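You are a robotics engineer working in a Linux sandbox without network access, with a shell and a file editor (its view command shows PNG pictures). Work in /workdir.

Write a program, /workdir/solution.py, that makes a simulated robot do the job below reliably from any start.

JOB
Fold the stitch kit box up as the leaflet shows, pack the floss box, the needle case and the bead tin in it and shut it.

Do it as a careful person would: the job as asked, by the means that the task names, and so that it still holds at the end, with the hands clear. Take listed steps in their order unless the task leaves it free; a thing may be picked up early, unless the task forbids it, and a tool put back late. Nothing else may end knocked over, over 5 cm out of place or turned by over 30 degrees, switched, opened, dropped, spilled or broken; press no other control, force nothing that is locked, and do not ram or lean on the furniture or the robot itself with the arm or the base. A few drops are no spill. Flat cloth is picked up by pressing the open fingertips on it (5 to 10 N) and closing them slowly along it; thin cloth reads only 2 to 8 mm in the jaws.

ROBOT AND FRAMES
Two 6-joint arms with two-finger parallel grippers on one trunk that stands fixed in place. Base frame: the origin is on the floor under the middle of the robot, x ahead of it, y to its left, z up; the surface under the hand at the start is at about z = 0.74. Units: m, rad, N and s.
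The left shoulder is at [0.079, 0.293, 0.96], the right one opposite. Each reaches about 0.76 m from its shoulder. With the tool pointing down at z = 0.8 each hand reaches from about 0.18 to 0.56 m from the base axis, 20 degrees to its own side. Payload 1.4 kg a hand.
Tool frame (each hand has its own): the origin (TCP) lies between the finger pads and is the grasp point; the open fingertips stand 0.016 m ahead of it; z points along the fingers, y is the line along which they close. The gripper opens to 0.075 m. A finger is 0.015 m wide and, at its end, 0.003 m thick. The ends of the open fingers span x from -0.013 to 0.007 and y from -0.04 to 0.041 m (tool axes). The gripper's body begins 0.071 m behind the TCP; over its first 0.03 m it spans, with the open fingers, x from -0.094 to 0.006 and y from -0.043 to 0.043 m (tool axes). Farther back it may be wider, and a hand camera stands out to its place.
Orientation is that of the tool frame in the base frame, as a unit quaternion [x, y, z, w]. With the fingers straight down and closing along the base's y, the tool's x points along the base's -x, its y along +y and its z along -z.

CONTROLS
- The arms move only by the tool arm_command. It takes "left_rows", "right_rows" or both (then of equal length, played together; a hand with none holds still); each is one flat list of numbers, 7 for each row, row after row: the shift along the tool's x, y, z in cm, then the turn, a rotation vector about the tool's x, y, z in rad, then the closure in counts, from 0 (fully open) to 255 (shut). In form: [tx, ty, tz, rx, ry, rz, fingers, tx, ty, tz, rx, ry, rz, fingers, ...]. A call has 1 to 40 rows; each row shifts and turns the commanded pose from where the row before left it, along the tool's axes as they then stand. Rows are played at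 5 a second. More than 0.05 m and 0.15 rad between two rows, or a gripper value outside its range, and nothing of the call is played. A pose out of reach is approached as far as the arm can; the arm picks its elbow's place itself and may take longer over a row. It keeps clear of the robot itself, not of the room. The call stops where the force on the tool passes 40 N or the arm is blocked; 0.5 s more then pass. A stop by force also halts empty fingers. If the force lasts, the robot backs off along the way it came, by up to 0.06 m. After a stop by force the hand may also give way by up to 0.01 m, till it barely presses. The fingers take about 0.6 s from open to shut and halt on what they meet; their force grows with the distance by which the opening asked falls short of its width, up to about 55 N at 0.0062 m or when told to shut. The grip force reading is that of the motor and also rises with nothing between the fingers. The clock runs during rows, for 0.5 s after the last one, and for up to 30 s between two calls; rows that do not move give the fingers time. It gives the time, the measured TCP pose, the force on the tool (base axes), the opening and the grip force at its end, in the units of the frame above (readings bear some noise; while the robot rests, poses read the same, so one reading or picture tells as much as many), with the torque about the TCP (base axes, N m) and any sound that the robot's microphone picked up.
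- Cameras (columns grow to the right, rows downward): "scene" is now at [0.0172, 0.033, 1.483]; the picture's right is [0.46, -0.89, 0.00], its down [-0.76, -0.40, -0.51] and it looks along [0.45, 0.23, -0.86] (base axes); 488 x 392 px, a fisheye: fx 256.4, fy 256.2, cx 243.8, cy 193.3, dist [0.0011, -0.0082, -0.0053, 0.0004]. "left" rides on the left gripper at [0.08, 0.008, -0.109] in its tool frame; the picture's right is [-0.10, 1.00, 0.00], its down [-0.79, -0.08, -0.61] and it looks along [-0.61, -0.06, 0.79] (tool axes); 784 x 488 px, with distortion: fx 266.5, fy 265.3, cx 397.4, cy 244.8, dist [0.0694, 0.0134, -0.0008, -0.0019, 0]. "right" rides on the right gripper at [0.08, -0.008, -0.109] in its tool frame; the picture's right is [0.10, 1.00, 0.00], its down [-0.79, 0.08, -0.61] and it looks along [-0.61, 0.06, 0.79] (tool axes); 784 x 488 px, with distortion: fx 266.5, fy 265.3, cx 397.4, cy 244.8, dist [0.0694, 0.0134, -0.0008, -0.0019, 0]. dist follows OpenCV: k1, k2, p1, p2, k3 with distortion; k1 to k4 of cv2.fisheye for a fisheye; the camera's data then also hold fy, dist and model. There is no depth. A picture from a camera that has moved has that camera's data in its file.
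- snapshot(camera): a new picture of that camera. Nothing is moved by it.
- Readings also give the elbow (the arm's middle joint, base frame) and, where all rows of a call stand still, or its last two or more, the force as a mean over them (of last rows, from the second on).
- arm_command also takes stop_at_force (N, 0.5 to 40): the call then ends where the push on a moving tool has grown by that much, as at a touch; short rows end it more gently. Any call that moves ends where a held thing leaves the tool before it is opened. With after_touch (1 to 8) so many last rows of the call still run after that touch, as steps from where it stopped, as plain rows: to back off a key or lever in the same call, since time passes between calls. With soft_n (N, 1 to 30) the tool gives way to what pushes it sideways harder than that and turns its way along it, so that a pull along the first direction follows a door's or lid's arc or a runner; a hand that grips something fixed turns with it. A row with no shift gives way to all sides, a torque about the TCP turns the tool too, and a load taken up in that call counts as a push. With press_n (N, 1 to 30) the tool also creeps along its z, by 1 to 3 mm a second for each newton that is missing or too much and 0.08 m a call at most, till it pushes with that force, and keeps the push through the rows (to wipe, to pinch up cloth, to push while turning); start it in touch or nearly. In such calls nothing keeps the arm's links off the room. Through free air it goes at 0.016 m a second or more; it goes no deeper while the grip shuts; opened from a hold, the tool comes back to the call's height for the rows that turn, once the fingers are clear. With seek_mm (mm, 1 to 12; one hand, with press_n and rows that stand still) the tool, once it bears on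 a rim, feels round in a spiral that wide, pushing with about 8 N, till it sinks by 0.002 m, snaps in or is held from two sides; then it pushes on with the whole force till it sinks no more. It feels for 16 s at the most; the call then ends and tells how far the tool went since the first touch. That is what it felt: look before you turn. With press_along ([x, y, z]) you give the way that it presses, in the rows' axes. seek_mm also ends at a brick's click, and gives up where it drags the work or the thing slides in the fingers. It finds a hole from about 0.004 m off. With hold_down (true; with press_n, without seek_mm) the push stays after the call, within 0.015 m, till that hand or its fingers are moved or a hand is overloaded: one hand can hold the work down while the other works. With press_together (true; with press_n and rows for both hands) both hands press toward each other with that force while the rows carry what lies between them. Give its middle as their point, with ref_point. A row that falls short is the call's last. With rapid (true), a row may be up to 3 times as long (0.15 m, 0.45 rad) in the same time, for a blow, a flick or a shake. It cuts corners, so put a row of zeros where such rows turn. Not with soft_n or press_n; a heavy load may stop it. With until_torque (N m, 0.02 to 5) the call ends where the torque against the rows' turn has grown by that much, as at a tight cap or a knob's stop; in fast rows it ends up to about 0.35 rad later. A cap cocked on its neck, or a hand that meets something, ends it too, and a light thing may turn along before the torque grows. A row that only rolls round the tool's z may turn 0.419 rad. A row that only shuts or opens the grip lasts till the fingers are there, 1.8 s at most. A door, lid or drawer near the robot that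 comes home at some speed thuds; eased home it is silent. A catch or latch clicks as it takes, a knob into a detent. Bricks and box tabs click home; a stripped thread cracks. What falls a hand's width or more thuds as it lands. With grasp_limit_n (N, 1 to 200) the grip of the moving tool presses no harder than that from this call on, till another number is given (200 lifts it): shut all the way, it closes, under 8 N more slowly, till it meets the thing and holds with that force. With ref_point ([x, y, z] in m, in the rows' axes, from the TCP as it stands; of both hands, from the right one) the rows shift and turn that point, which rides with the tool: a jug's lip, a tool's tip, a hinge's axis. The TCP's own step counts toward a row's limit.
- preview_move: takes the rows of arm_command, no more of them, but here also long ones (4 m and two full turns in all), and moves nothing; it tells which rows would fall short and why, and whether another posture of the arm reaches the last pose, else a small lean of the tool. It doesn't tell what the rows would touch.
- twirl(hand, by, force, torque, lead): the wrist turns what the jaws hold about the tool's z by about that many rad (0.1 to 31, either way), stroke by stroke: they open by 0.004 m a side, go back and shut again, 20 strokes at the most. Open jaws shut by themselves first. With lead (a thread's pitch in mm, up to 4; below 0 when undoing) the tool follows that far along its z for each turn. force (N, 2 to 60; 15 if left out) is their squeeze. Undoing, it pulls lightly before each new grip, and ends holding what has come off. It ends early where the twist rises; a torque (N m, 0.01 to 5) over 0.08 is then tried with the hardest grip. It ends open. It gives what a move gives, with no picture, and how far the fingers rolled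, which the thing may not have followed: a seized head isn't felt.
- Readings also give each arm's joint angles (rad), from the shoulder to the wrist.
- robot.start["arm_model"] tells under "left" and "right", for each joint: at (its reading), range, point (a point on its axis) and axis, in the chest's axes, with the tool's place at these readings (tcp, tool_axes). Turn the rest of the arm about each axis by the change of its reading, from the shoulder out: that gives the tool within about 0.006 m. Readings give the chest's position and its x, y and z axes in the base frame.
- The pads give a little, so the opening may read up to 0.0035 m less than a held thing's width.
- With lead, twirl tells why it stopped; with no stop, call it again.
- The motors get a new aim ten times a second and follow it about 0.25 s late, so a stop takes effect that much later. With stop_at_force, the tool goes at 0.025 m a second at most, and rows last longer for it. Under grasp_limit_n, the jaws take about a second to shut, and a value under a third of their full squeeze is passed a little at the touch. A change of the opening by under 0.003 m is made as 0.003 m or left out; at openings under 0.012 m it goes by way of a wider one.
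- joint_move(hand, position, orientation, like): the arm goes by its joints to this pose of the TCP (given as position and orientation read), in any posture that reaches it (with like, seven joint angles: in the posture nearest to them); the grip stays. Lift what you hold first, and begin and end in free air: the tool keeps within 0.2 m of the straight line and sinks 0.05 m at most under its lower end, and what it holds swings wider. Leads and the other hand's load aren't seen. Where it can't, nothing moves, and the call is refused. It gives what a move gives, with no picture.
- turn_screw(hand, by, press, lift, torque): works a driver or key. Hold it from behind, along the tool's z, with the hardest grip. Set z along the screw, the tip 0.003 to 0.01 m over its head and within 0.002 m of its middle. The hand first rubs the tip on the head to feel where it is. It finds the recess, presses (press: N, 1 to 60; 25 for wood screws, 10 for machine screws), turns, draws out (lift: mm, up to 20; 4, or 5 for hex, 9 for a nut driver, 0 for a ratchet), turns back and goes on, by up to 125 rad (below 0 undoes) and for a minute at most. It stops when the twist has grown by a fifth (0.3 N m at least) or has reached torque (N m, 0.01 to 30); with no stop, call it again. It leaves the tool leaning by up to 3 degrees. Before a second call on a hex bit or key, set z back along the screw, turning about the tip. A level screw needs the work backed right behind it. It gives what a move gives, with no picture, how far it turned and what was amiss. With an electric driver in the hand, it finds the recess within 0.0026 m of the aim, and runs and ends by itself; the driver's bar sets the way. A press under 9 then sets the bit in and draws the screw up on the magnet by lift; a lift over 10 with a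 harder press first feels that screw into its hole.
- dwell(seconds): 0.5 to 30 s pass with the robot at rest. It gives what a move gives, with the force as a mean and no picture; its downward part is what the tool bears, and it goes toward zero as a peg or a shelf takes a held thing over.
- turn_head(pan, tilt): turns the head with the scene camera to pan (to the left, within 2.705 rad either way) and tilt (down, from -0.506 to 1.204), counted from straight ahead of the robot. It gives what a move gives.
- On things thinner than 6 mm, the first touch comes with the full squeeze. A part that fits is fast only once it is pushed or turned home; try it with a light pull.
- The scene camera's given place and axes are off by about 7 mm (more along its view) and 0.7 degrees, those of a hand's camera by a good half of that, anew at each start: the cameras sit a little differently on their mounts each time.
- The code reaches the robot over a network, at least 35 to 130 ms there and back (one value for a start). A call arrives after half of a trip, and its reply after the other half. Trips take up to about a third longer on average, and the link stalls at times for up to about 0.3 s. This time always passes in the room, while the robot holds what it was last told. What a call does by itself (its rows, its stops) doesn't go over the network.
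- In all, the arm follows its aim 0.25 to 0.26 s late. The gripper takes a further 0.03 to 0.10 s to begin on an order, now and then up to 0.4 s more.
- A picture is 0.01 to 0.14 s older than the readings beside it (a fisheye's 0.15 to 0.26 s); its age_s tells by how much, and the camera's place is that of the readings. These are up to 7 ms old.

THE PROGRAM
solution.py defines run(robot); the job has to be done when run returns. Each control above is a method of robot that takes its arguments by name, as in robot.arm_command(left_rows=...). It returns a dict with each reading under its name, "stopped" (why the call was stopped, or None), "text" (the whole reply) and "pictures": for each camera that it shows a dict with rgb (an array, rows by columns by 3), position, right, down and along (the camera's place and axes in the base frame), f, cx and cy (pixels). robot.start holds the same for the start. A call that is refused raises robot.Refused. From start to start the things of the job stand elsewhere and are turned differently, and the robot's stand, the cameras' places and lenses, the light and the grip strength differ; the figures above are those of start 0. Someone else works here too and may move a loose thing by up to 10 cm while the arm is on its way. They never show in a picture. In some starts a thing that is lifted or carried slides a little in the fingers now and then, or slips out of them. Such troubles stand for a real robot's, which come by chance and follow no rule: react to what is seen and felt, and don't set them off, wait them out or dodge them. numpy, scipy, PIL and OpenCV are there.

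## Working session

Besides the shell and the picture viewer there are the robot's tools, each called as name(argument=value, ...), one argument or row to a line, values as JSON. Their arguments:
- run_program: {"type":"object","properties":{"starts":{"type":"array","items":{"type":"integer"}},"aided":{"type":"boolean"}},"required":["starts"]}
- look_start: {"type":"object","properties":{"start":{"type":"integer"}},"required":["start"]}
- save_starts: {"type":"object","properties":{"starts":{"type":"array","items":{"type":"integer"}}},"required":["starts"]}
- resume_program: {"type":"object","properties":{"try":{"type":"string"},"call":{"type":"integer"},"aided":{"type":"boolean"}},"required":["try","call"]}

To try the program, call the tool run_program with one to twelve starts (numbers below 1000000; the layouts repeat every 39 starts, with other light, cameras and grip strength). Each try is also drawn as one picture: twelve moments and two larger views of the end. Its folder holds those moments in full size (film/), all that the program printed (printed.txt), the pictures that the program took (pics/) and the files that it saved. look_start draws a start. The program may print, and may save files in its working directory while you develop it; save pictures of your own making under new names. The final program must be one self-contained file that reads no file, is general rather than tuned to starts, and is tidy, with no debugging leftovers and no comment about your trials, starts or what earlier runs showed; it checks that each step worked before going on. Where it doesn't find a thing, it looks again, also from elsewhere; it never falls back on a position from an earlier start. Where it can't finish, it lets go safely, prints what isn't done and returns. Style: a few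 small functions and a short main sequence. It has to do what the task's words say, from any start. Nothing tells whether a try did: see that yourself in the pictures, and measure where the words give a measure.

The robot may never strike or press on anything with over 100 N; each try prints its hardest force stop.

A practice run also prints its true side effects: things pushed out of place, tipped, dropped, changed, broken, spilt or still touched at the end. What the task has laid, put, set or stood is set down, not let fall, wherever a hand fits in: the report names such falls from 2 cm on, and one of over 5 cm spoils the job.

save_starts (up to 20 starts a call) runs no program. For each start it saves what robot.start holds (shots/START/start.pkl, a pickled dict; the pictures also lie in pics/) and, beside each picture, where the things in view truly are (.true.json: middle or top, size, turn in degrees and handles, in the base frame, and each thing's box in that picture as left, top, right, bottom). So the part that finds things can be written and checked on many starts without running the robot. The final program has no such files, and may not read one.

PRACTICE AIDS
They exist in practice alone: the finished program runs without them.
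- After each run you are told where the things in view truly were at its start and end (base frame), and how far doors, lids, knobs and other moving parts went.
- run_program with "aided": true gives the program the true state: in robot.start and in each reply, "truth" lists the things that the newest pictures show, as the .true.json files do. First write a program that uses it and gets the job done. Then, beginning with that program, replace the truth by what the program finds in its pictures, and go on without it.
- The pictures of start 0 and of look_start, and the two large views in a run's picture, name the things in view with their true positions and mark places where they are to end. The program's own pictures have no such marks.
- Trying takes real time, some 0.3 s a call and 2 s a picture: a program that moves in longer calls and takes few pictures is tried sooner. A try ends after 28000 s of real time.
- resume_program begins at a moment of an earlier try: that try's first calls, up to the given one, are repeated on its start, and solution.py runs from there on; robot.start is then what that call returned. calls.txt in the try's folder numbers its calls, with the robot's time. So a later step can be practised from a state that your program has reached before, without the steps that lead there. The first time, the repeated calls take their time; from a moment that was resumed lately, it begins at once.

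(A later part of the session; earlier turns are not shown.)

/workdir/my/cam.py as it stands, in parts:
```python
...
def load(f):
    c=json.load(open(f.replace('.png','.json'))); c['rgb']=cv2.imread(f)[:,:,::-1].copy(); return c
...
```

```bash
cd /workdir; ls; ls runs; cat my/lib1.py; cat solution.py | tail -70
```

```text
my
pics
runs
shots
solution.py
start0
003_start0
004_start0
005_start0
006_start4
007_start4
008_start4
009_start27
010_start27
011_start27
012_start2
013_start2
014_start2
015_start2
016_start2
017_start27
018_start27
019_start27
020_start27
021_start27
022_start2
023_start2
import numpy as np, cv2, pickle
from scipy.spatial.transform import Rotation as Rot
np.set_printoptions(precision=1,suppress=True,linewidth=200)
def unit(v): v=np.asarray(v,float); return v/np.linalg.norm(v)
def rot(axis,deg): return Rot.from_rotvec(unit(axis)*np.radians(deg)).as_matrix()
def tool_R(zdir, ydir):
    z=unit(zdir); y=np.array(ydir,float); y=unit(y-z*(y@z))
    return np.column_stack([np.cross(y,z),y,z])
def mk(R,p):
    T=np.eye(4);T[:3,:3]=R;T[:3,3]=p;return T
def tip(R,p,off=(0,0,0.016)): return mk(R,np.asarray(p)-R@np.asarray(off))
SHORT={'left side':'LS','right side':'RS','left front ear':'LFE','right front ear':'RFE','left back ear':'LBE','right back ear':'RBE','front wall':'FW','wall top':'WT','inner wall':'IW','back wall':'BW','lid':'LID','lid flap':'FL','left lid wing':'LW','right lid wing':'RW'}
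class Bot:
    def __init__(s,robot):
        s.r=robot; s.last=robot.start; s.cmd={h:s.pose(h) for h in('left','right')}
        s.grip={h:255*(1-s.last[h+'_grip_width']/0.075) if s.last[h+'_grip_width']<0.074 else 0 for h in s.cmd}; s.truth={}; s.note(robot.start); s.log=[]
    def note(s,r):
        for t in r.get('truth',[]): s.truth[t['name']]=t
        s.seen={t['name'] for t in r.get('truth',[])}
    def pose(s,h): return mk(Rot.from_quat(s.last[h+'_orientation']).as_matrix(),s.last[h+'_position'])
    def box(s):
        b=s.truth['stitch kit box']; return mk(rot([0,0,1],b['yaw']),b['centre'][:2]+[0.74])
    def rows(s,T,targets,ns):
        out=[]
        for (T1,g),n in zip(targets,ns):
            rv=Rot.from_matrix(T[:3,:3].T@T1[:3,:3]).as_rotvec()/n; d=(T1[:3,3]-T[:3,3])/n; R=T[:3,:3]
            for i in range(n):
                out.append(list(R.T@d*100)+list(rv)+[g]); R=R@Rot.from_rotvec(rv).as_matrix()
            T=T1
        return out
    def go(s,left=None,right=None,step=0.03,turn=0.12,wait=0,tag=None,**kw):
        paths={}
        for h,p in(('left',left),('right',right)):
            if p is None: continue
            p=p if isinstance(p,list) else [p]; q=[];g=s.grip[h]
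            for e in p:
                if isinstance(e,tuple): e,g=e
                q.append((e,g))
            paths[h]=q
        m=max(len(p) for p in paths.values()); ns=np.ones(m,int)
        for h,p in paths.items():
            p+=[p[-1]]*(m-len(p)); T=s.cmd[h]
            for i,(T1,g) in enumerate(p):
                ns[i]=max(ns[i],np.ceil(np.linalg.norm(T1[:3,3]-T[:3,3])/step-1e-6),np.ceil(Rot.from_matrix(T[:3,:3].T@T1[:3,:3]).magnitude()/turn-1e-6)); T=T1
        R={h:s.rows(s.cmd[h],p,ns)+[[0]*6+[p[-1][1]]]*wait for h,p in paths.items()}
        n=len(next(iter(R.values())))
        for i in range(0,n,40):
            r=s.r.arm_command(**{h+'_rows':[float(x) for row in v[i:i+40] for x in row] for h,v in R.items()},**kw)
            s.last=r; s.note(r)
            odd=[l for l in r['text'].split('\n') if not l.startswith(('left_','right_','time_s','chest','head','left joints','right joints','truth','stops so far'))]
            if odd: print('   >>',' | '.join(odd)[:400])
            bad=r['stopped'] or 'out of reach' in r['text']
            if bad: break
        for h,p in paths.items():
            s.cmd[h]=s.pose(h) if bad or 'press_n' in kw else p[-1][0]; s.grip[h]=p[-1][1]
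        s.log.append(({h:s.cmd[h].copy() for h in s.cmd},{k:v for k,v in r.items() if k not in('pictures','text')}))
        if tag is not None: s.show(tag,list(paths))
        return r
    def show(s,tag,hands=()):
        o=f"{tag:10s} t={s.last['time_s']:.0f}"
        for h in hands:
            T=s.pose(h); e=(s.cmd[h][:3,3]-T[:3,3])*1000
            o+=f" {h[0]}:tip{(T[:3,3]+T[:3,2]*0.016)*1000-[0,0,740]} e{e} F{np.array(s.last[h+'_ft_force'])} w{s.last[h+'_grip_width']*1000:.0f}"
        if 'stitch kit box' in s.truth:
            b=s.truth['stitch kit box']; o+=f" | box {np.array(b['centre'])*1000-[0,0,740]} {b['yaw']:.0f} t{b['tilt']:.0f}"
            for n,k in SHORT.items():
                t=s.truth.get('stitch kit box '+n)
                if t and abs(t['now'])>0.6: o+=f" {k}{t['now']:.0f}"+('' if t['name'] in s.seen else '?')
        print(o)
    def snap(s,c):
        r=s.r.snapshot(camera=c); s.note(r); return r['pictures'][c]
            for i in range(n):
                out.append(list(R.T@d*100)+list(rv)+[g]); R=R@Rot.from_rotvec(rv).as_matrix()
            T=T1
        return out
    def go(s,left=None,right=None,step=0.03,turn=0.12,wait=0,tag=None,**kw):
        paths={}
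        for h,p in(('left',left),('right',right)):
            if p is None: continue
            p=p if isinstance(p,list) else [p]; q=[];g=s.grip[h]
            for e in p:
                if isinstance(e,tuple): e,g=e
                q.append((e,g))
            paths[h]=q
        m=max(len(p) for p in paths.values()); ns=np.ones(m,int)
        for h,p in paths.items():
            p+=[p[-1]]*(m-len(p)); T=s.cmd[h]
            for i,(T1,g) in enumerate(p):
                ns[i]=max(ns[i],np.ceil(np.linalg.norm(T1[:3,3]-T[:3,3])/step-1e-6),np.ceil(Rot.from_matrix(T[:3,:3].T@T1[:3,:3]).magnitude()/turn-1e-6)); T=T1
        R={h:s.rows(s.cmd[h],p,ns)+[[0]*6+[p[-1][1]]]*wait for h,p in paths.items()}
        n=len(next(iter(R.values())))
        for i in range(0,n,40):
            r=s.r.arm_command(**{h+'_rows':[float(x) for row in v[i:i+40] for x in row] for h,v in R.items()},**kw)
            s.last=r; s.note(r)
            odd=[l for l in r['text'].split('\n') if not l.startswith(('left_','right_','time_s','chest','head','left joints','right joints','truth','stops so far'))]
            if odd: print('   >>',' | '.join(odd)[:400])
            bad=r['stopped'] or 'out of reach' in r['text']
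            if bad: break
        for h,p in paths.items():
            s.cmd[h]=s.pose(h) if bad or 'press_n' in kw else p[-1][0]; s.grip[h]=p[-1][1]
        s.log.append(({h:s.cmd[h].copy() for h in s.cmd},{k:v for k,v in r.items() if k not in('pictures','text')}))
        if tag is not None: s.show(tag,list(paths))
        return r
    def show(s,tag,hands=()):
        o=f"{tag:10s} t={s.last['time_s']:.0f}"
        for h in hands:
            T=s.pose(h); e=(s.cmd[h][:3,3]-T[:3,3])*1000
            o+=f" {h[0]}:tip{(T[:3,3]+T[:3,2]*0.016)*1000-[0,0,740]} e{e} F{np.array(s.last[h+'_ft_force'])} w{s.last[h+'_grip_width']*1000:.0f}"
        if 'stitch kit box' in s.truth:
            b=s.truth['stitch kit box']; o+=f" | box {np.array(b['centre'])*1000-[0,0,740]} {b['yaw']:.0f} t{b['tilt']:.0f}"
            for n,k in SHORT.items():
                t=s.truth.get('stitch kit box '+n)
                if t and abs(t['now'])>0.6: o+=f" {k}{t['now']:.0f}"+('' if t['name'] in s.seen else '?')
        print(o)
    def snap(s,c):
        r=s.r.snapshot(camera=c); s.note(r); return r['pictures'][c]
def run(robot):
    b=Bot(robot); W=lambda u,v,z: (b.box()@[u/1000,v/1000,z/1000,1])[:3]
    D=tool_R([0,0,-1],[0,1,0]); ang=lambda n: b.truth['stitch kit box '+n]['now']
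    robot.turn_head(pan=0.2,tilt=1.15);b.snap('scene')
    H=tool_R([0,-0.4,-1],[0,1,0])
    b.go(left=(tip(H,W(0,30,50)),255),tag='above')
    b.go(left=tip(H,W(0,30,-22)),step=0.01,tag='hold')
    def lift(h,R,P,name,L,push,step):
        b.go(**{h:(tip(R,P(L+20,30)),255)});b.go(**{h:tip(R,P(L+20,-4))},step=0.01)
        b.go(**{h:tip(R,P(L-push,-4))},step=0.005,tag='in')
        for z in (4,10,16,24,32,42):
            b.go(**{h:tip(R,P(np.sqrt(L*L-(0.7*z)**2)-push,z))},step=step,tag=f'z{z}')
            if z>12 and ang(name)<1.5: break
        ok=ang(name)>10
        b.go(**{h:tip(R,P(L+30,40))},tag='back'); return ok
    B=b.box(); V=lambda u,v,z: (B@[u/1000,v/1000,z/1000,1])[:3]
    for push in (35,50):
        if lift('right',rot([1,0,0],8)@D,lambda r,z:V(0,-71.6-r,z),'front wall',99.3,push,0.002): break
    b.go(left=tip(H,W(0,30,80)),right=tip(D,[0.3,-0.15,0.85]))
    b.go(left=tip(D,W(150,100,80)))
    H=tool_R([0.3,0.4,-1],[0,1,0])
    b.go(right=(tip(H,W(-10,-25,60)),255));b.go(right=tip(H,W(-10,-25,-50)),step=0.01,tag='hold')
    B=b.box()
    for push in (25,40):
        if lift('left',tool_R([0.05,0,-1],[-1,0,0]),lambda r,z:V(86.5+r,25,z),'right side',47.9,push,0.002): break
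```

```bash
cd /workdir; cat my/cam.py; cat my/kin.py; cat my/lay.py; cat my/sheet.py; cat my/t5.py; python3 my/lay.py
```

```text
import numpy as np, cv2, json
from scipy.spatial.transform import Rotation as Rot
def load(f):
    c=json.load(open(f.replace('.png','.json'))); c['rgb']=cv2.imread(f)[:,:,::-1].copy(); return c
def campose(c):
    R=np.column_stack([c['right'],c['down'],c['along']]); U,_,V=np.linalg.svd(R)
    T=np.eye(4);T[:3,:3]=U@V;T[:3,3]=c['position'];return T
def proj(c,T,P):
    q=(np.asarray(P)-T[:3,3])@T[:3,:3]
    x,y,z=q[...,0],q[...,1],q[...,2]; d=c['dist']
    if c['model']=='fisheye':
        r=np.hypot(x,y)+1e-12; t=np.arctan2(r,z); s=t*(1+d[0]*t**2+d[1]*t**4+d[2]*t**6+d[3]*t**8)/r
        a,b=x*s,y*s
    else:
        z=np.maximum(z,1e-3);x=x/z;y=y/z;r2=x*x+y*y;k=1+d[0]*r2+d[1]*r2**2+d[4]*r2**3
        a=x*k+2*d[2]*x*y+d[3]*(r2+2*x*x); b=y*k+d[2]*(r2+2*y*y)+2*d[3]*x*y
    return np.stack([a*c['f']+c['cx'],b*c['fy']+c['cy']],-1)
def boxT(x,y,yaw,z=0.743):
    T=np.eye(4);T[:3,:3]=Rot.from_euler('z',yaw,degrees=True).as_matrix();T[:3,3]=[x,y,z];return T
def rectify(c,T,B,s=3,ur=(-160,160),vr=(-200,320)):
    # picture x = v, picture y = u
    v,u=np.meshgrid(np.arange(vr[0]*s,vr[1]*s)/s/1000,np.arange(ur[0]*s,ur[1]*s)/s/1000)
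    P=np.stack([u,v,0*u],-1)@B[:3,:3].T+B[:3,3]
    m=proj(c,T,P).astype(np.float32)
    return cv2.remap(c['rgb'],m[...,0],m[...,1],cv2.INTER_CUBIC)
import numpy as np, pickle
from scipy.spatial.transform import Rotation as Rot
IDX=[0,1,3,4,5,6]
def rodr(a,t):
    K=np.array([[0,-a[2],a[1]],[a[2],0,-a[0]],[-a[1],a[0],0]]);return np.eye(3)+np.sin(t)*K+(1-np.cos(t))*K@K
class Arm:
    def __init__(s,m):
        s.at=np.array(m['at'])[IDX];s.lim=np.array(m['range'])[IDX];s.pt=np.array(m['point'])[IDX]+[0,0,0.96]
        s.ax=np.array(m['axis'])[IDX];s.ax/=np.linalg.norm(s.ax,axis=1)[:,None]
        s.T=np.eye(4);U,_,V=np.linalg.svd(np.array(m['tool_axes']).T);s.T[:3,:3]=U@V;s.T[:3,3]=np.array(m['tcp'])+[0,0,0.96]
    def fk(s,q):
        A=np.eye(4);P=[];X=[]
        for i in range(6):
            P.append(A[:3,:3]@s.pt[i]+A[:3,3]);X.append(A[:3,:3]@s.ax[i])
            D=np.eye(4);D[:3,:3]=rodr(s.ax[i],q[i]-s.at[i]);D[:3,3]=s.pt[i]-D[:3,:3]@s.pt[i];A=A@D
        T=A@s.T;P=np.array(P);X=np.array(X)
        return T,np.vstack([np.cross(X,T[:3,3]-P).T,X.T]),P
    def ik(s,T,q=None):
        q=np.array([0.5,0.9,1.1,0.6,1.57,0]) if q is None else q.copy()
        for i in range(40):
            A,J,_=s.fk(q);e=np.r_[T[:3,3]-A[:3,3],Rot.from_matrix(T[:3,:3]@A[:3,:3].T).as_rotvec()*0.2];J=J*np.array([1,1,1,.2,.2,.2])[:,None]
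            if np.linalg.norm(e)<1e-4:break
            d=J.T@np.linalg.solve(J@J.T+1e-4*np.eye(6),e);q=np.clip(q+d/max(1,abs(d).max()/0.4),s.lim[:,0],s.lim[:,1])
        return q,np.linalg.norm(e),np.minimum(q-s.lim[:,0],s.lim[:,1]-q).min()
d=pickle.load(open('/workdir/shots/0/start.pkl','rb'))
ARM={h:Arm(d['arm_model'][h]) for h in('left','right')}
import json,glob,numpy as np,pickle
EDGE=dict(zip(range(39),[190,230,228,226,212,328,266,192,230,194,314,282,224,184,220,274,226,228,234,180,232,188,272,232,276,230,226,318,184,202,226,280,228,226,228,222,272,290,222]))
def truth(s):
    T={}
    for f in glob.glob(f'/workdir/shots/{s}/pics/*.true.json'):
        d=json.load(open(f)); d=d if isinstance(d,list) else d.get('things',d)
        for t in d: T[t['name']]=t
    return T
if __name__=='__main__':
  for s in range(39):
    T=truth(s); b=T['stitch kit box']; c=np.array(b['centre'][:2]); a=np.radians(b['yaw']); R=np.array([[np.cos(a),-np.sin(a)],[np.sin(a),np.cos(a)]])
    o=f"{s:2d} e{EDGE[s]} box{(c*1000).round().astype(int)} {b['yaw']:5.0f} "
    for n in('floss box','needle case','bead tin','leaflet'):
        if n in T:
            p=np.array(T[n]['centre'][:2]); o+=f" {n[:1]}{(p*1000).round().astype(int)}"+(f"uv{((p-c)@R*1000).round().astype(int)}" if n!='leaflet' else f"{T[n].get('yaw',0):.0f}")
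    print(o)
import sys,glob,cv2,numpy as np
# usage: sheet.py run [pattern] [cols] [first] [count]
d=glob.glob(f'runs/{int(sys.argv[1]):03d}_*')[0] if sys.argv[1].isdigit() else sys.argv[1]
pat=sys.argv[2] if len(sys.argv)>2 else '*'
cols=int(sys.argv[3]) if len(sys.argv)>3 else 3
fs=[f for f in sorted(glob.glob(f'{d}/pics/*{pat}*.png'.replace('***','*'))) if '/000_' not in f]
a=int(sys.argv[4]) if len(sys.argv)>4 else 0
fs=fs[a:][:int(sys.argv[5]) if len(sys.argv)>5 else 12]
W,H=(784,488) if cols<3 else (600,374) if cols==3 else (450,280)
ims=[]
for f in fs:
    im=cv2.imread(f)
    if 'scene' in f:
        im=im[76:316,52:436]
    else: im=cv2.rotate(im,cv2.ROTATE_180)
    im=cv2.resize(im,(W,H),interpolation=cv2.INTER_CUBIC if 'scene' in f else cv2.INTER_AREA)
    g=min(2.0,200/np.percentile(im,95)); im=cv2.convertScaleAbs(im,alpha=g)
    cv2.putText(im,f.split('/')[-1][:-4],(5,18),0,0.6,(0,255,255),2);ims.append(im)
while len(ims)%cols: ims.append(np.zeros_like(ims[0]))
cv2.imwrite('my/a.png',np.vstack([np.hstack(ims[i:i+cols]) for i in range(0,len(ims),cols)]))
import sys; sys.path.insert(0,'my')
from lib1 import *; from kin import ARM
D=tool_R([0,0,-1],[0,1,0])
B=mk(rot([0,0,1],4),[0.407,0.143,0.74]);V=lambda u,v,z: (B@[u/1000,v/1000,z/1000,1])[:3]
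def chk(h,T): q,e,m=ARM[h].ik(T); print(h,q.round(2),round(e,4),round(m,2))
np.set_printoptions(precision=2)
print(ARM['left'].lim)
R=B[:3,:3]@rot([0,1,0],-30)@rot([0,0,1],90)@D
print(R)
for u,z in((-150,-25),(-108,-25),(-78,32),(-38,12)): chk('right',tip(R,V(u,-35,z),(0,0.0375,0.016)))
for y in([1,0,0],[-1,0,0],[0,1,0]):
    H=tool_R([-0.2,-0.7,-1],y);chk('left',tip(H,V(0,45,0)))
 0 e190 box[400 207]     4  f[ 424 -243]uv[  -7 -451] n[500 -41]uv[  82 -254] b[310 -41]uv[-107 -241]
 1 e230 box[372  85]   -22  f[ 577 -222]uv[ 305 -208] n[ 286 -151]uv[   9 -251] b[ 451 -123]uv[ 151 -163]
 2 e228 box[344  82]     1  f[550 -66]uv[ 203 -152] n[ 501 -220]uv[ 152 -305] b[ 312 -303]uv[ -39 -384]
 3 e226 box[391 101]   -38  f[ 485 -161]uv[ 235 -149] n[ 320 -216]uv[ 139 -294] b[ 400 -180]uv[ 180 -216]
 4 e212 box[436  48]    -1  f[ 277 -214]uv[-154 -265] n[ 373 -355]uv[ -56 -404] b[ 365 -244]uv[ -66 -293]
 5 e328 box[474 173]    39  f[518 -90]uv[-131 -232] n[690  23]uv[  73 -253] b[361 -33]uv[-217  -89]
 6 e266 box[471 145]    24  f[ 636 -158]uv[  27 -344] n[ 434 -105]uv[-135 -213] b[ 342 -144]uv[-235 -212]
 7 e192 box[418 210]     6  f[ 633 -119]uv[ 179 -350] n[ 318 -102]uv[-132 -300] b[ 391 -194]uv[ -69 -399]
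 8 e230 box[447 -24]    36  f[ 490 -265]uv[-107 -220] n[ 280 -359]uv[-332 -173] b[ 319 -206]uv[-211  -72]
 9 e194 box[367  91]     5  f[ 341 -247]uv[ -55 -334] n[ 264 -377]uv[-143 -457] b[ 438 -185]uv[  47 -281]
10 e314 box[488 161]    20  f[420 -67]uv[-142 -191] n[658   4]uv[ 106 -206] b[672 -85]uv[  89 -294]
11 e282 box[509  22]    27  f[ 452 -234]uv[-167 -202] n[ 637 -171]uv[  26 -230] b[ 351 -145]uv[-217  -77]
12 e224 box[363 211]    22  f[503 -19]uv[  44 -266] n[ 366 -115]uv[-119 -303] b[ 637 -164]uv[ 114 -450]
13 e184 box[438 245]   -20  f[462 -70]uv[ 130 -288] n[372 -24]uv[  30 -275] b[ 249 -107]uv[ -57 -395]
14 e220 box[393 156]    26  f[ 517 -236]uv[ -60 -407] n[353 -98]uv[-147 -211] b[ 496 -156]uv[ -44 -326]
15 e274 box[428  12]   -12  f[ 314 -220]uv[ -63 -251] n[ 446 -365]uv[  96 -365] b[ 522 -304]uv[ 158 -290]
16 e226 box[462 213]   -24  f[570 -56]uv[ 208 -202] n[449 -35]uv[  89 -232] b[320  -9]uv[ -39 -261]
17 e228 box[440 143]     8  f[ 488 -224]uv[  -4 -370] n[460 -94]uv[ -13 -237] b[613 -78]uv[ 141 -243]
18 e234 box[448 201]    16  f[ 516 -163]uv[ -35 -369] n[463 -30]uv[ -49 -226] b[354 -32]uv[-155 -198]
19 e180 box[433  48]    -1  f[ 342 -232]uv[ -86 -282] n[ 529 -203]uv[ 100 -249] b[ 316 -334]uv[-110 -384]
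20 e232 box[450 145]   -14  f[ 421 -183]uv[  51 -325] n[ 438 -327]uv[ 103 -461] b[ 568 -167]uv[ 190 -274]
21 e188 box[363 151]   161  f[ 555 -205]uv[-297  274] n[ 439 -165]uv[-175  274] b[ 285 -236]uv[-52 391]
22 e272 box[513 205]    26  f[565 -49]uv[ -65 -251] n[343 -73]uv[-275 -175] b[ 371 -221]uv[-314 -321]
23 e232 box[386  -4]   -24  f[ 481 -320]uv[ 215 -250] n[ 355 -272]uv[  81 -257] b[ 571 -189]uv[244 -94]
24 e276 box[443 183]    43  f[ 625 -120]uv[ -74 -346] n[496 -91]uv[-148 -237] b[ 435 -248]uv[-300 -310]
25 e230 box[412 194]  -150  f[ 589 -162]uv[ 25 397] n[ 301 -124]uv[255 220] b[313 -21]uv[193 137]
26 e226 box[390  34]    -1  f[ 516 -209]uv[ 130 -241] n[ 390 -197]uv[   4 -231] b[ 410 -298]uv[  26 -332]
27 e318 box[454 148]     4  f[590 -75]uv[ 120 -232] n[372 -95]uv[ -99 -237] b[ 465 -136]uv[  -9 -284]
28 e184 box[363 304]  -178  f[ 354 -146]uv[ 25 449] n[633 -51]uv[-257  364] b[376 -31]uv[ -1 335]
29 e202 box[350  64]  -142  f[ 269 -297]uv[286 235] n[ 456 -246]uv[107 310] b[ 281 -165]uv[195 138]
30 e226 box[438 141]    -8  f[ 599 -104]uv[ 194 -220] n[ 396 -176]uv[   3 -320] b[ 595 -220]uv[ 206 -336]
31 e280 box[480  60]    19  f[ 587 -350]uv[ -32 -422] n[ 515 -200]uv[ -52 -257] b[ 402 -189]uv[-155 -210]
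32 e228 box[417 144]   -38  f[ 501 -234]uv[ 299 -246] n[ 401 -206]uv[ 203 -286] b[ 390 -119]uv[ 141 -224]
33 e226 box[405 108]   -25  f[542 -70]uv[ 199 -103] n[ 444 -215]uv[ 172 -276] b[ 282 -113]uv[ -18 -252]
34 e228 box[414 286]    -1  f[624 -72]uv[ 216 -354] n[ 372 -207]uv[ -33 -494] b[490  59]uv[  80 -226]
35 e222 box[425 194]   -22  f[523 -47]uv[ 181 -187] n[632 -23]uv[ 273 -124] b[443 -39]uv[ 104 -209]
36 e272 box[515 222]   -10  f[ 470 -132]uv[  17 -356] n[436 -21]uv[ -36 -253] b[320 -30]uv[-148 -282]
37 e290 box[498  76]    15  f[ 533 -292]uv[ -61 -365] n[ 345 -235]uv[-228 -261] b[ 377 -118]uv[-167 -156]
38 e222 box[498  37]     7  f[ 507 -214]uv[ -22 -250] n[ 295 -190]uv[-229 -201] b[ 403 -211]uv[-125 -235]
```

View /workdir/start0/pics/000_scene.png

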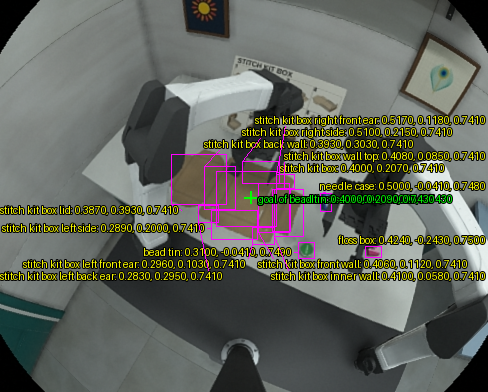

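```bash
cd /workdir; cat runs/023_start2/printed.txt | cut -c1-260; ls runs/023_start2 runs/023_start2/pics; ls pics my
```

```text
above      t=4 l:tip[344.  112.   49.6] e[-0.3  0.   0.4] F[-0.9 -1.1  1.5] w0 | box [344.  82.   1.] 1 t0
hold       t=6 l:tip[343.7 110.8   3. ] e[ -0.4   0.8 -24.8] F[-4.6  5.1 16.9] w0 | box [344.  82.   1.] 1 t0
in         t=12 r:tip[348.9 -79.1  -0.3] e[-2.4 24.  -3.9] F[-0.6 -8.2  4.4] w0 | box [344.  82.   1.] 1 t0
z4         t=14 r:tip[348.7 -79.3   1.5] e[-2.3 24.1  2.3] F[-0.6 -7.   0.9] w0 | box [344.  82.   1.] 1 t0
z10        t=15 r:tip[348.9 -79.    2.4] e[-2.4 24.   7.4] F[ 1.2 -5.3 -1.8] w0 | box [344.  82.   1.] 1 t0 FW1
z16        t=17 r:tip[342.9 -57.8  13.6] e[3.3 4.2 2.3] F[ 0.6 -0.1 -1.1] w0 | box [344.  82.   1.] 1 t0 FW1
back       t=18 r:tip[ 346.1 -116.4   41. ] e[ 1.4 -2.5 -1.1] F[ 3.3  1.4 -1.2] w0 | box [344.  82.   1.] 1 t0 FW1
in         t=24 r:tip[348.9 -78.7  -0.6] e[-2.9 37.7 -3.6] F[ -1.  -10.6   4.2] w0 | box [344.  81.   1.] 1 t0
z4         t=25 r:tip[349.1 -78.4   0.6] e[-3.  37.4  3.2] F[ 1.7 -8.6  0.4] w0 | box [344.  81.   1.] 1 t0
z10        t=27 r:tip[349.2 -78.5   0.9] e[-3.  37.6  8.9] F[ 3.  -8.8 -1.1] w0 | box [344.  81.   1.] 1 t0
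z16        t=28 r:tip[349.1 -77.7   7.9] e[-2.9 37.2  7.9] F[ 2.7 -7.7 -1. ] w0 | box [344.  81.   1.] 1 t0 FW2 WT3 IW2
z24        t=30 r:tip[349.1 -77.   14.3] e[-2.9 37.3  9.5] F[ 1.2 -7.8 -0.6] w0 | box [344.  81.   1.] 1 t0 FW5 WT4 IW3
z32        t=31 r:tip[348.9 -74.9  23.8] e[-2.7 36.4  8. ] F[ 1.9 -6.4 -1.5] w0 | box [344.  81.   1.] 1 t0 FW8 WT6 IW6
z42        t=33 r:tip[348.7 -71.4  34.2] e[-2.6 34.8  7.6] F[ 1.5 -7.3 -0.5] w0 | box [344.  81.   1.] 1 t0 FW12 WT9 IW8
back       t=34 r:tip[ 349.2 -117.8   41.1] e[-1.8 -1.2 -1.2] F[ 1.2  0.7 -1.6] w0 | box [344.  81.   1.] 1 t0
   >> stopped in row 11 (right hand): the force on the tool passed its limit at 40 N (the readings are from after the stop); the commanded pose is now the measured one
hold       t=42 r:tip[348.1  85.1  17. ] e[0. 0. 0.] F[ 2.2  1.5 -0.6] w0 | box [357. 105.   2.] 2 t0
in         t=50 l:tip[482.3 131.1   2.5] e[-15.9   2.5  -6.4] F[ 4.8 -0.4  0.6] w0 | box [347. 105.   1.] 3 t0
z4         t=52 l:tip[476.4 133.    4.6] e[-10.4   0.7  -0.5] F[ 3.3 -0.6 -2.3] w0 | box [342. 104.   1.] 4 t0 RS2
z10        t=53 l:tip[465.1 132.4   8.2] e[-0.1  1.4  1.8] F[ 2.1  0.  -0.7] w0 | box [341. 104.   1.] 4 t0 RS1
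z16        t=54 l:tip[463.9 132.7  14.4] e[0.3 1.1 1.6] F[ 0.7  0.  -0.8] w0 | box [341. 104.   1.] 4 t0 RS1
back       t=56 l:tip[518.5 130.4  41.9] e[ 2.1  5.2 -1.9] F[ 0.7 -0.8 -0.6] w0 | box [341. 104.   1.] 4 t0 RS1
in         t=61 l:tip[474.2 129.9   2.3] e[-22.5   3.1  -6.2] F[ 5.1  0.7 -0.1] w0 | box [340. 104.   2.] 4 t0 RS1
z4         t=62 l:tip[465.  132.3   4.2] e[-13.8   0.9  -0.1] F[ 2.7  1.2 -1.7] w0 | box [331. 103.   1.] 6 t0 RS2
z10        t=64 l:tip[453.6 132.9   8.4] e[-3.5  0.5  1.6] F[ 2.  -0.1 -1.1] w0 | box [329. 103.   1.] 6 t0 RS1
z16        t=65 l:tip[450.8 131.6  14.5] e[-1.6  1.6  1.5] F[ 1.7 -0.4 -0.5] w0 | box [329. 103.   1.] 6 t0 RS1
back       t=67 l:tip[521.4 130.9  43.4] e[-0.8  4.7 -3.4] F[-5.6  1.5  0.7] w0 | box [329. 103.   1.] 6 t0 RS1
runs/023_start2:
calls.txt
film
film.png
pics
printed.txt
solution.py

runs/023_start2/pics:
000_left.json
000_left.png
000_right.json
000_right.png
000_scene.json
000_scene.png
002_scene.json
002_scene.png
my:
a.png
b.png
cam.py
geo.py
kin.py
lay.py
lib0.py
lib1.py
rect.npy
scenes.png
sheet.py
t1.py
t2.py
t3.py
t4.py
t5.py
tab.py

pics:
```

```bash
cd /workdir; for d in runs/*; do echo $d $(ls $d/pics | grep -c png) $(tail -1 $d/calls.txt | cut -c1-80); done; ls -la --time-style=full-iso runs | tail -8; ls runs/020_start27/pics runs/021_start27/pics | grep png
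```

```text
runs/003_start0 9 11 8.9 s snapshot
runs/004_start0 15 25 19.8 s snapshot
runs/005_start0 16 26 28.3 s snapshot
runs/006_start4 11 39 32.9 s snapshot
runs/007_start4 12 45 51.9 s arm_command
runs/008_start4 9 36 48.4 s arm_command
runs/009_start27 9 26 38.1 s arm_command
runs/010_start27 7 36 81.0 s snapshot
runs/011_start27 11 36 65.2 s arm_command
runs/012_start2 4 136 165.6 s arm_command
runs/013_start2 16 58 46.7 s arm_command
runs/014_start2 14 74 75.1 s arm_command
runs/015_start2 11 33 41.4 s snapshot
runs/016_start2 3 113 16.3 s preview_move
runs/017_start27 8 49 181.6 s snapshot
runs/018_start27 8 49 176.5 s snapshot
runs/019_start27 8 47 150.1 s snapshot
runs/020_start27 8 45 141.9 s snapshot
runs/021_start27 2 70 290.6 s snapshot
runs/022_start2 5 136 195.6 s arm_command
runs/023_start2 4 39 66.6 s arm_command
drwxr-xr-x  4 agent agent 4096 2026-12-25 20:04:13.729651838 +0000 016_start2
drwxr-xr-x  4 agent agent 4096 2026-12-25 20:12:43.505628945 +0000 017_start27
drwxr-xr-x  4 agent agent 4096 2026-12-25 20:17:46.317615346 +0000 018_start27
drwxr-xr-x  4 agent agent 4096 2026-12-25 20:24:29.385597244 +0000 019_start27
drwxr-xr-x  4 agent agent 4096 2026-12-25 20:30:32.649580931 +0000 020_start27
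drwxr-xr-x  4 agent agent 4096 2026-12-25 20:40:45.461553410 +0000 021_start27
drwxr-xr-x  4 agent agent 4096 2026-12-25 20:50:46.869526401 +0000 022_start2
drwxr-xr-x  4 agent agent 4096 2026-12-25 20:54:32.105516286 +0000 023_start2
000_left.png
000_right.png
000_scene.png
002_scene.png
021_right.png
027_right.png
037_right.png
059_right.png
060_scene.png
092_right.png
```

```bash
cd /workdir; python3 my/sheet.py 20 '*' 2 2 4; ls runs/020_start27/pics | head -30
```

```text
000_left.json
000_left.png
000_right.json
000_right.png
000_scene.json
000_scene.png
002_scene.json
002_scene.png
021_right.json
021_right.png
027_right.json
027_right.png
037_right.json
037_right.png
059_right.json
059_right.png
```

View /workdir/my/a.png

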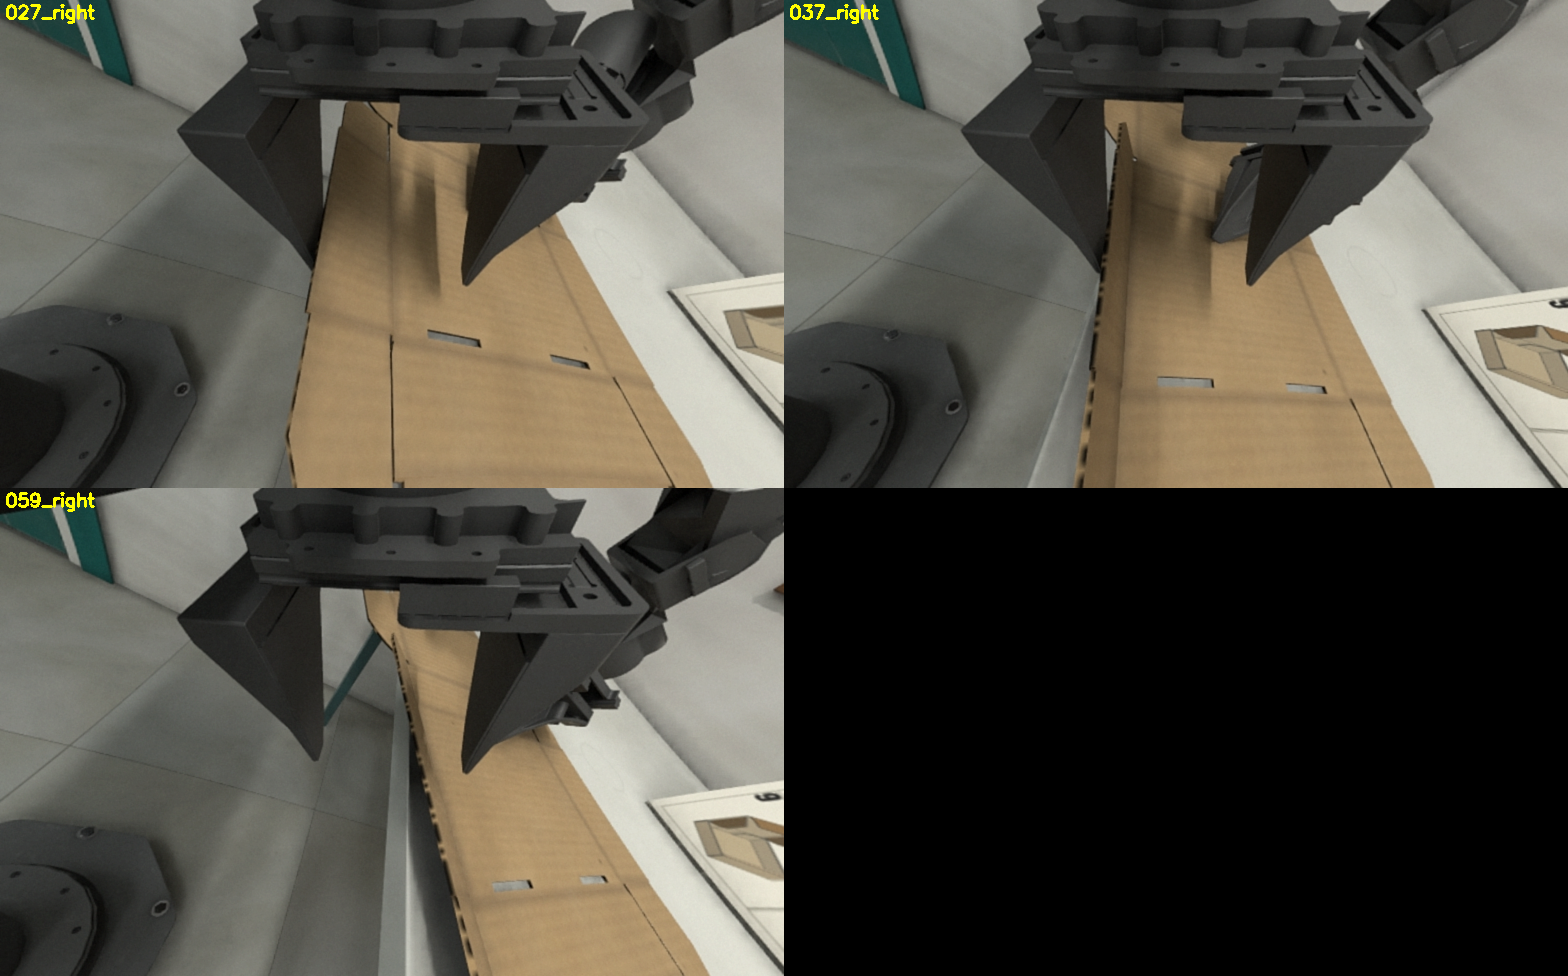

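```bash
cd /workdir; cat shots/0/pics/*left.json | head -60; python3 - <<'E'
import pickle,numpy as np,cv2
d=pickle.load(open('shots/0/start.pkl','rb'))
print({k:(v if k!='rgb' else v.shape) for k,v in d['pictures']['scene'].items()})
for s in range(0,39,3):
    d=pickle.load(open(f'shots/{s}/start.pkl','rb'))
    o=''
    for c in('scene','left','right'):
        im=d['pictures'][c]['rgb'].astype(float).reshape(-1,3); S=im.sum(1)+10
        b=(im[:,0]-im[:,2])/S; card=(b>0.11)&(im[:,1]>im[:,2]); tab=(abs(b)<0.06)&(S>np.percentile(S,70))
        o+=f" | {c[0]} card{np.median(im[card],0).astype(int)} tab{np.median(im[tab],0).astype(int)}"
        if c!='scene': o+=f" grip{np.median(d['pictures'][c]['rgb'][400:450,350:450].reshape(-1,3),0).astype(int)}"
    print(s,o)
E
```

```text
{"position": [0.2763, 0.1766, 1.0618], "right": [0.1002, 0.9949, -0.0032], "down": [0.7881, -0.0774, 0.6106], "along": [0.6073, -0.0637, -0.7919], "f": 266.5, "cx": 397.4, "cy": 244.8, "fy": 265.3, "dist": [0.0694, 0.0134, -0.0008, -0.0019, 0], "model": "radial", "age_s": 0.043}{'position': array([0.0172, 0.033 , 1.483 ]), 'right': array([ 0.4626, -0.8866,  0.    ]), 'down': array([-0.7641, -0.3987, -0.5071]), 'along': array([ 0.4496,  0.2346, -0.8619]), 'f': 256.4, 'cx': 243.8, 'cy': 193.3, 'fy': 256.2, 'dist': array([ 0.0011, -0.0082, -0.0053,  0.0004]), 'model': 'fisheye', 'age_s': 0.18, 'rgb': (392, 488, 3)}
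0  | s card[104  92  68] tab[144 151 145] | l card[108  94  70] tab[155 158 154] grip[40 41 41] | r card[120 103  78] tab[173 176 172] grip[30 32 32]
3  | s card[110  93  71] tab[150 150 149] | l card[112  97  74] tab[155 160 157] grip[41 42 43] | r card[92 79 59] tab[137 140 136] grip[25 26 26]
6  | s card[111  94  70] tab[169 168 165] | l card[104  90  68] tab[152 157 153] grip[33 35 35] | r card[97 83 63] tab[143 147 145] grip[27 28 29]
9  | s card[111  93  66] tab[143 143 133] | l card[110  93  67] tab[152 151 143] grip[33 33 32] | r card[121  91  61] tab[173 162 159] grip[37 32 28]
12  | s card[92 77 60] tab[136 135 136] | l card[92 79 62] tab[138 141 144] grip[33 34 36] | r card[98 80 60] tab[159 162 165] grip[39 41 42]
15  | s card[99 82 63] tab[135 133 131] | l card[118 100  77] tab[155 156 156] grip[39 40 41] | r card[130 107  81] tab[159 155 151] grip[40 40 40]
18  | s card[91 74 55] tab[140 135 130] | l card[97 80 60] tab[145 141 137] grip[34 33 32] | r card[104  86  63] tab[146 145 139] grip[30 30 29]
21  | s card[104  90  64] tab[143 146 135] | l card[111  94  69] tab[150 151 145] grip[36 36 35] | r card[101  88  67] tab[151 157 155] grip[32 34 34]
24  | s card[116  97  72] tab[171 169 161] | l card[85 74 55] tab[131 136 133] grip[28 29 29] | r card[120 102  73] tab[158 159 155] grip[37 38 36]
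27  | s card[102  87  64] tab[137 139 132] | l card[96 81 59] tab[140 140 133] grip[31 31 30] | r card[90 72 48] tab[145 145 136] grip[28 29 27]
30  | s card[71 52 40] tab[158 168 173] | l card[116 101  80] tab[172 179 183] grip[43 45 47] | r card[128 112  89] tab[181 188 194] grip[46 48 50]
33  | s card[112  95  66] tab[156 156 144] | l card[120 100  70] tab[164 163 149] grip[35 35 32] | r card[106  83  57] tab[156 147 133] grip[31 29 26]
36  | s card[115  95  70] tab[163 161 152] | l card[107  90  66] tab[164 163 158] grip[36 36 36] | r card[110  96  72] tab[173 180 176] grip[28 30 30]
```

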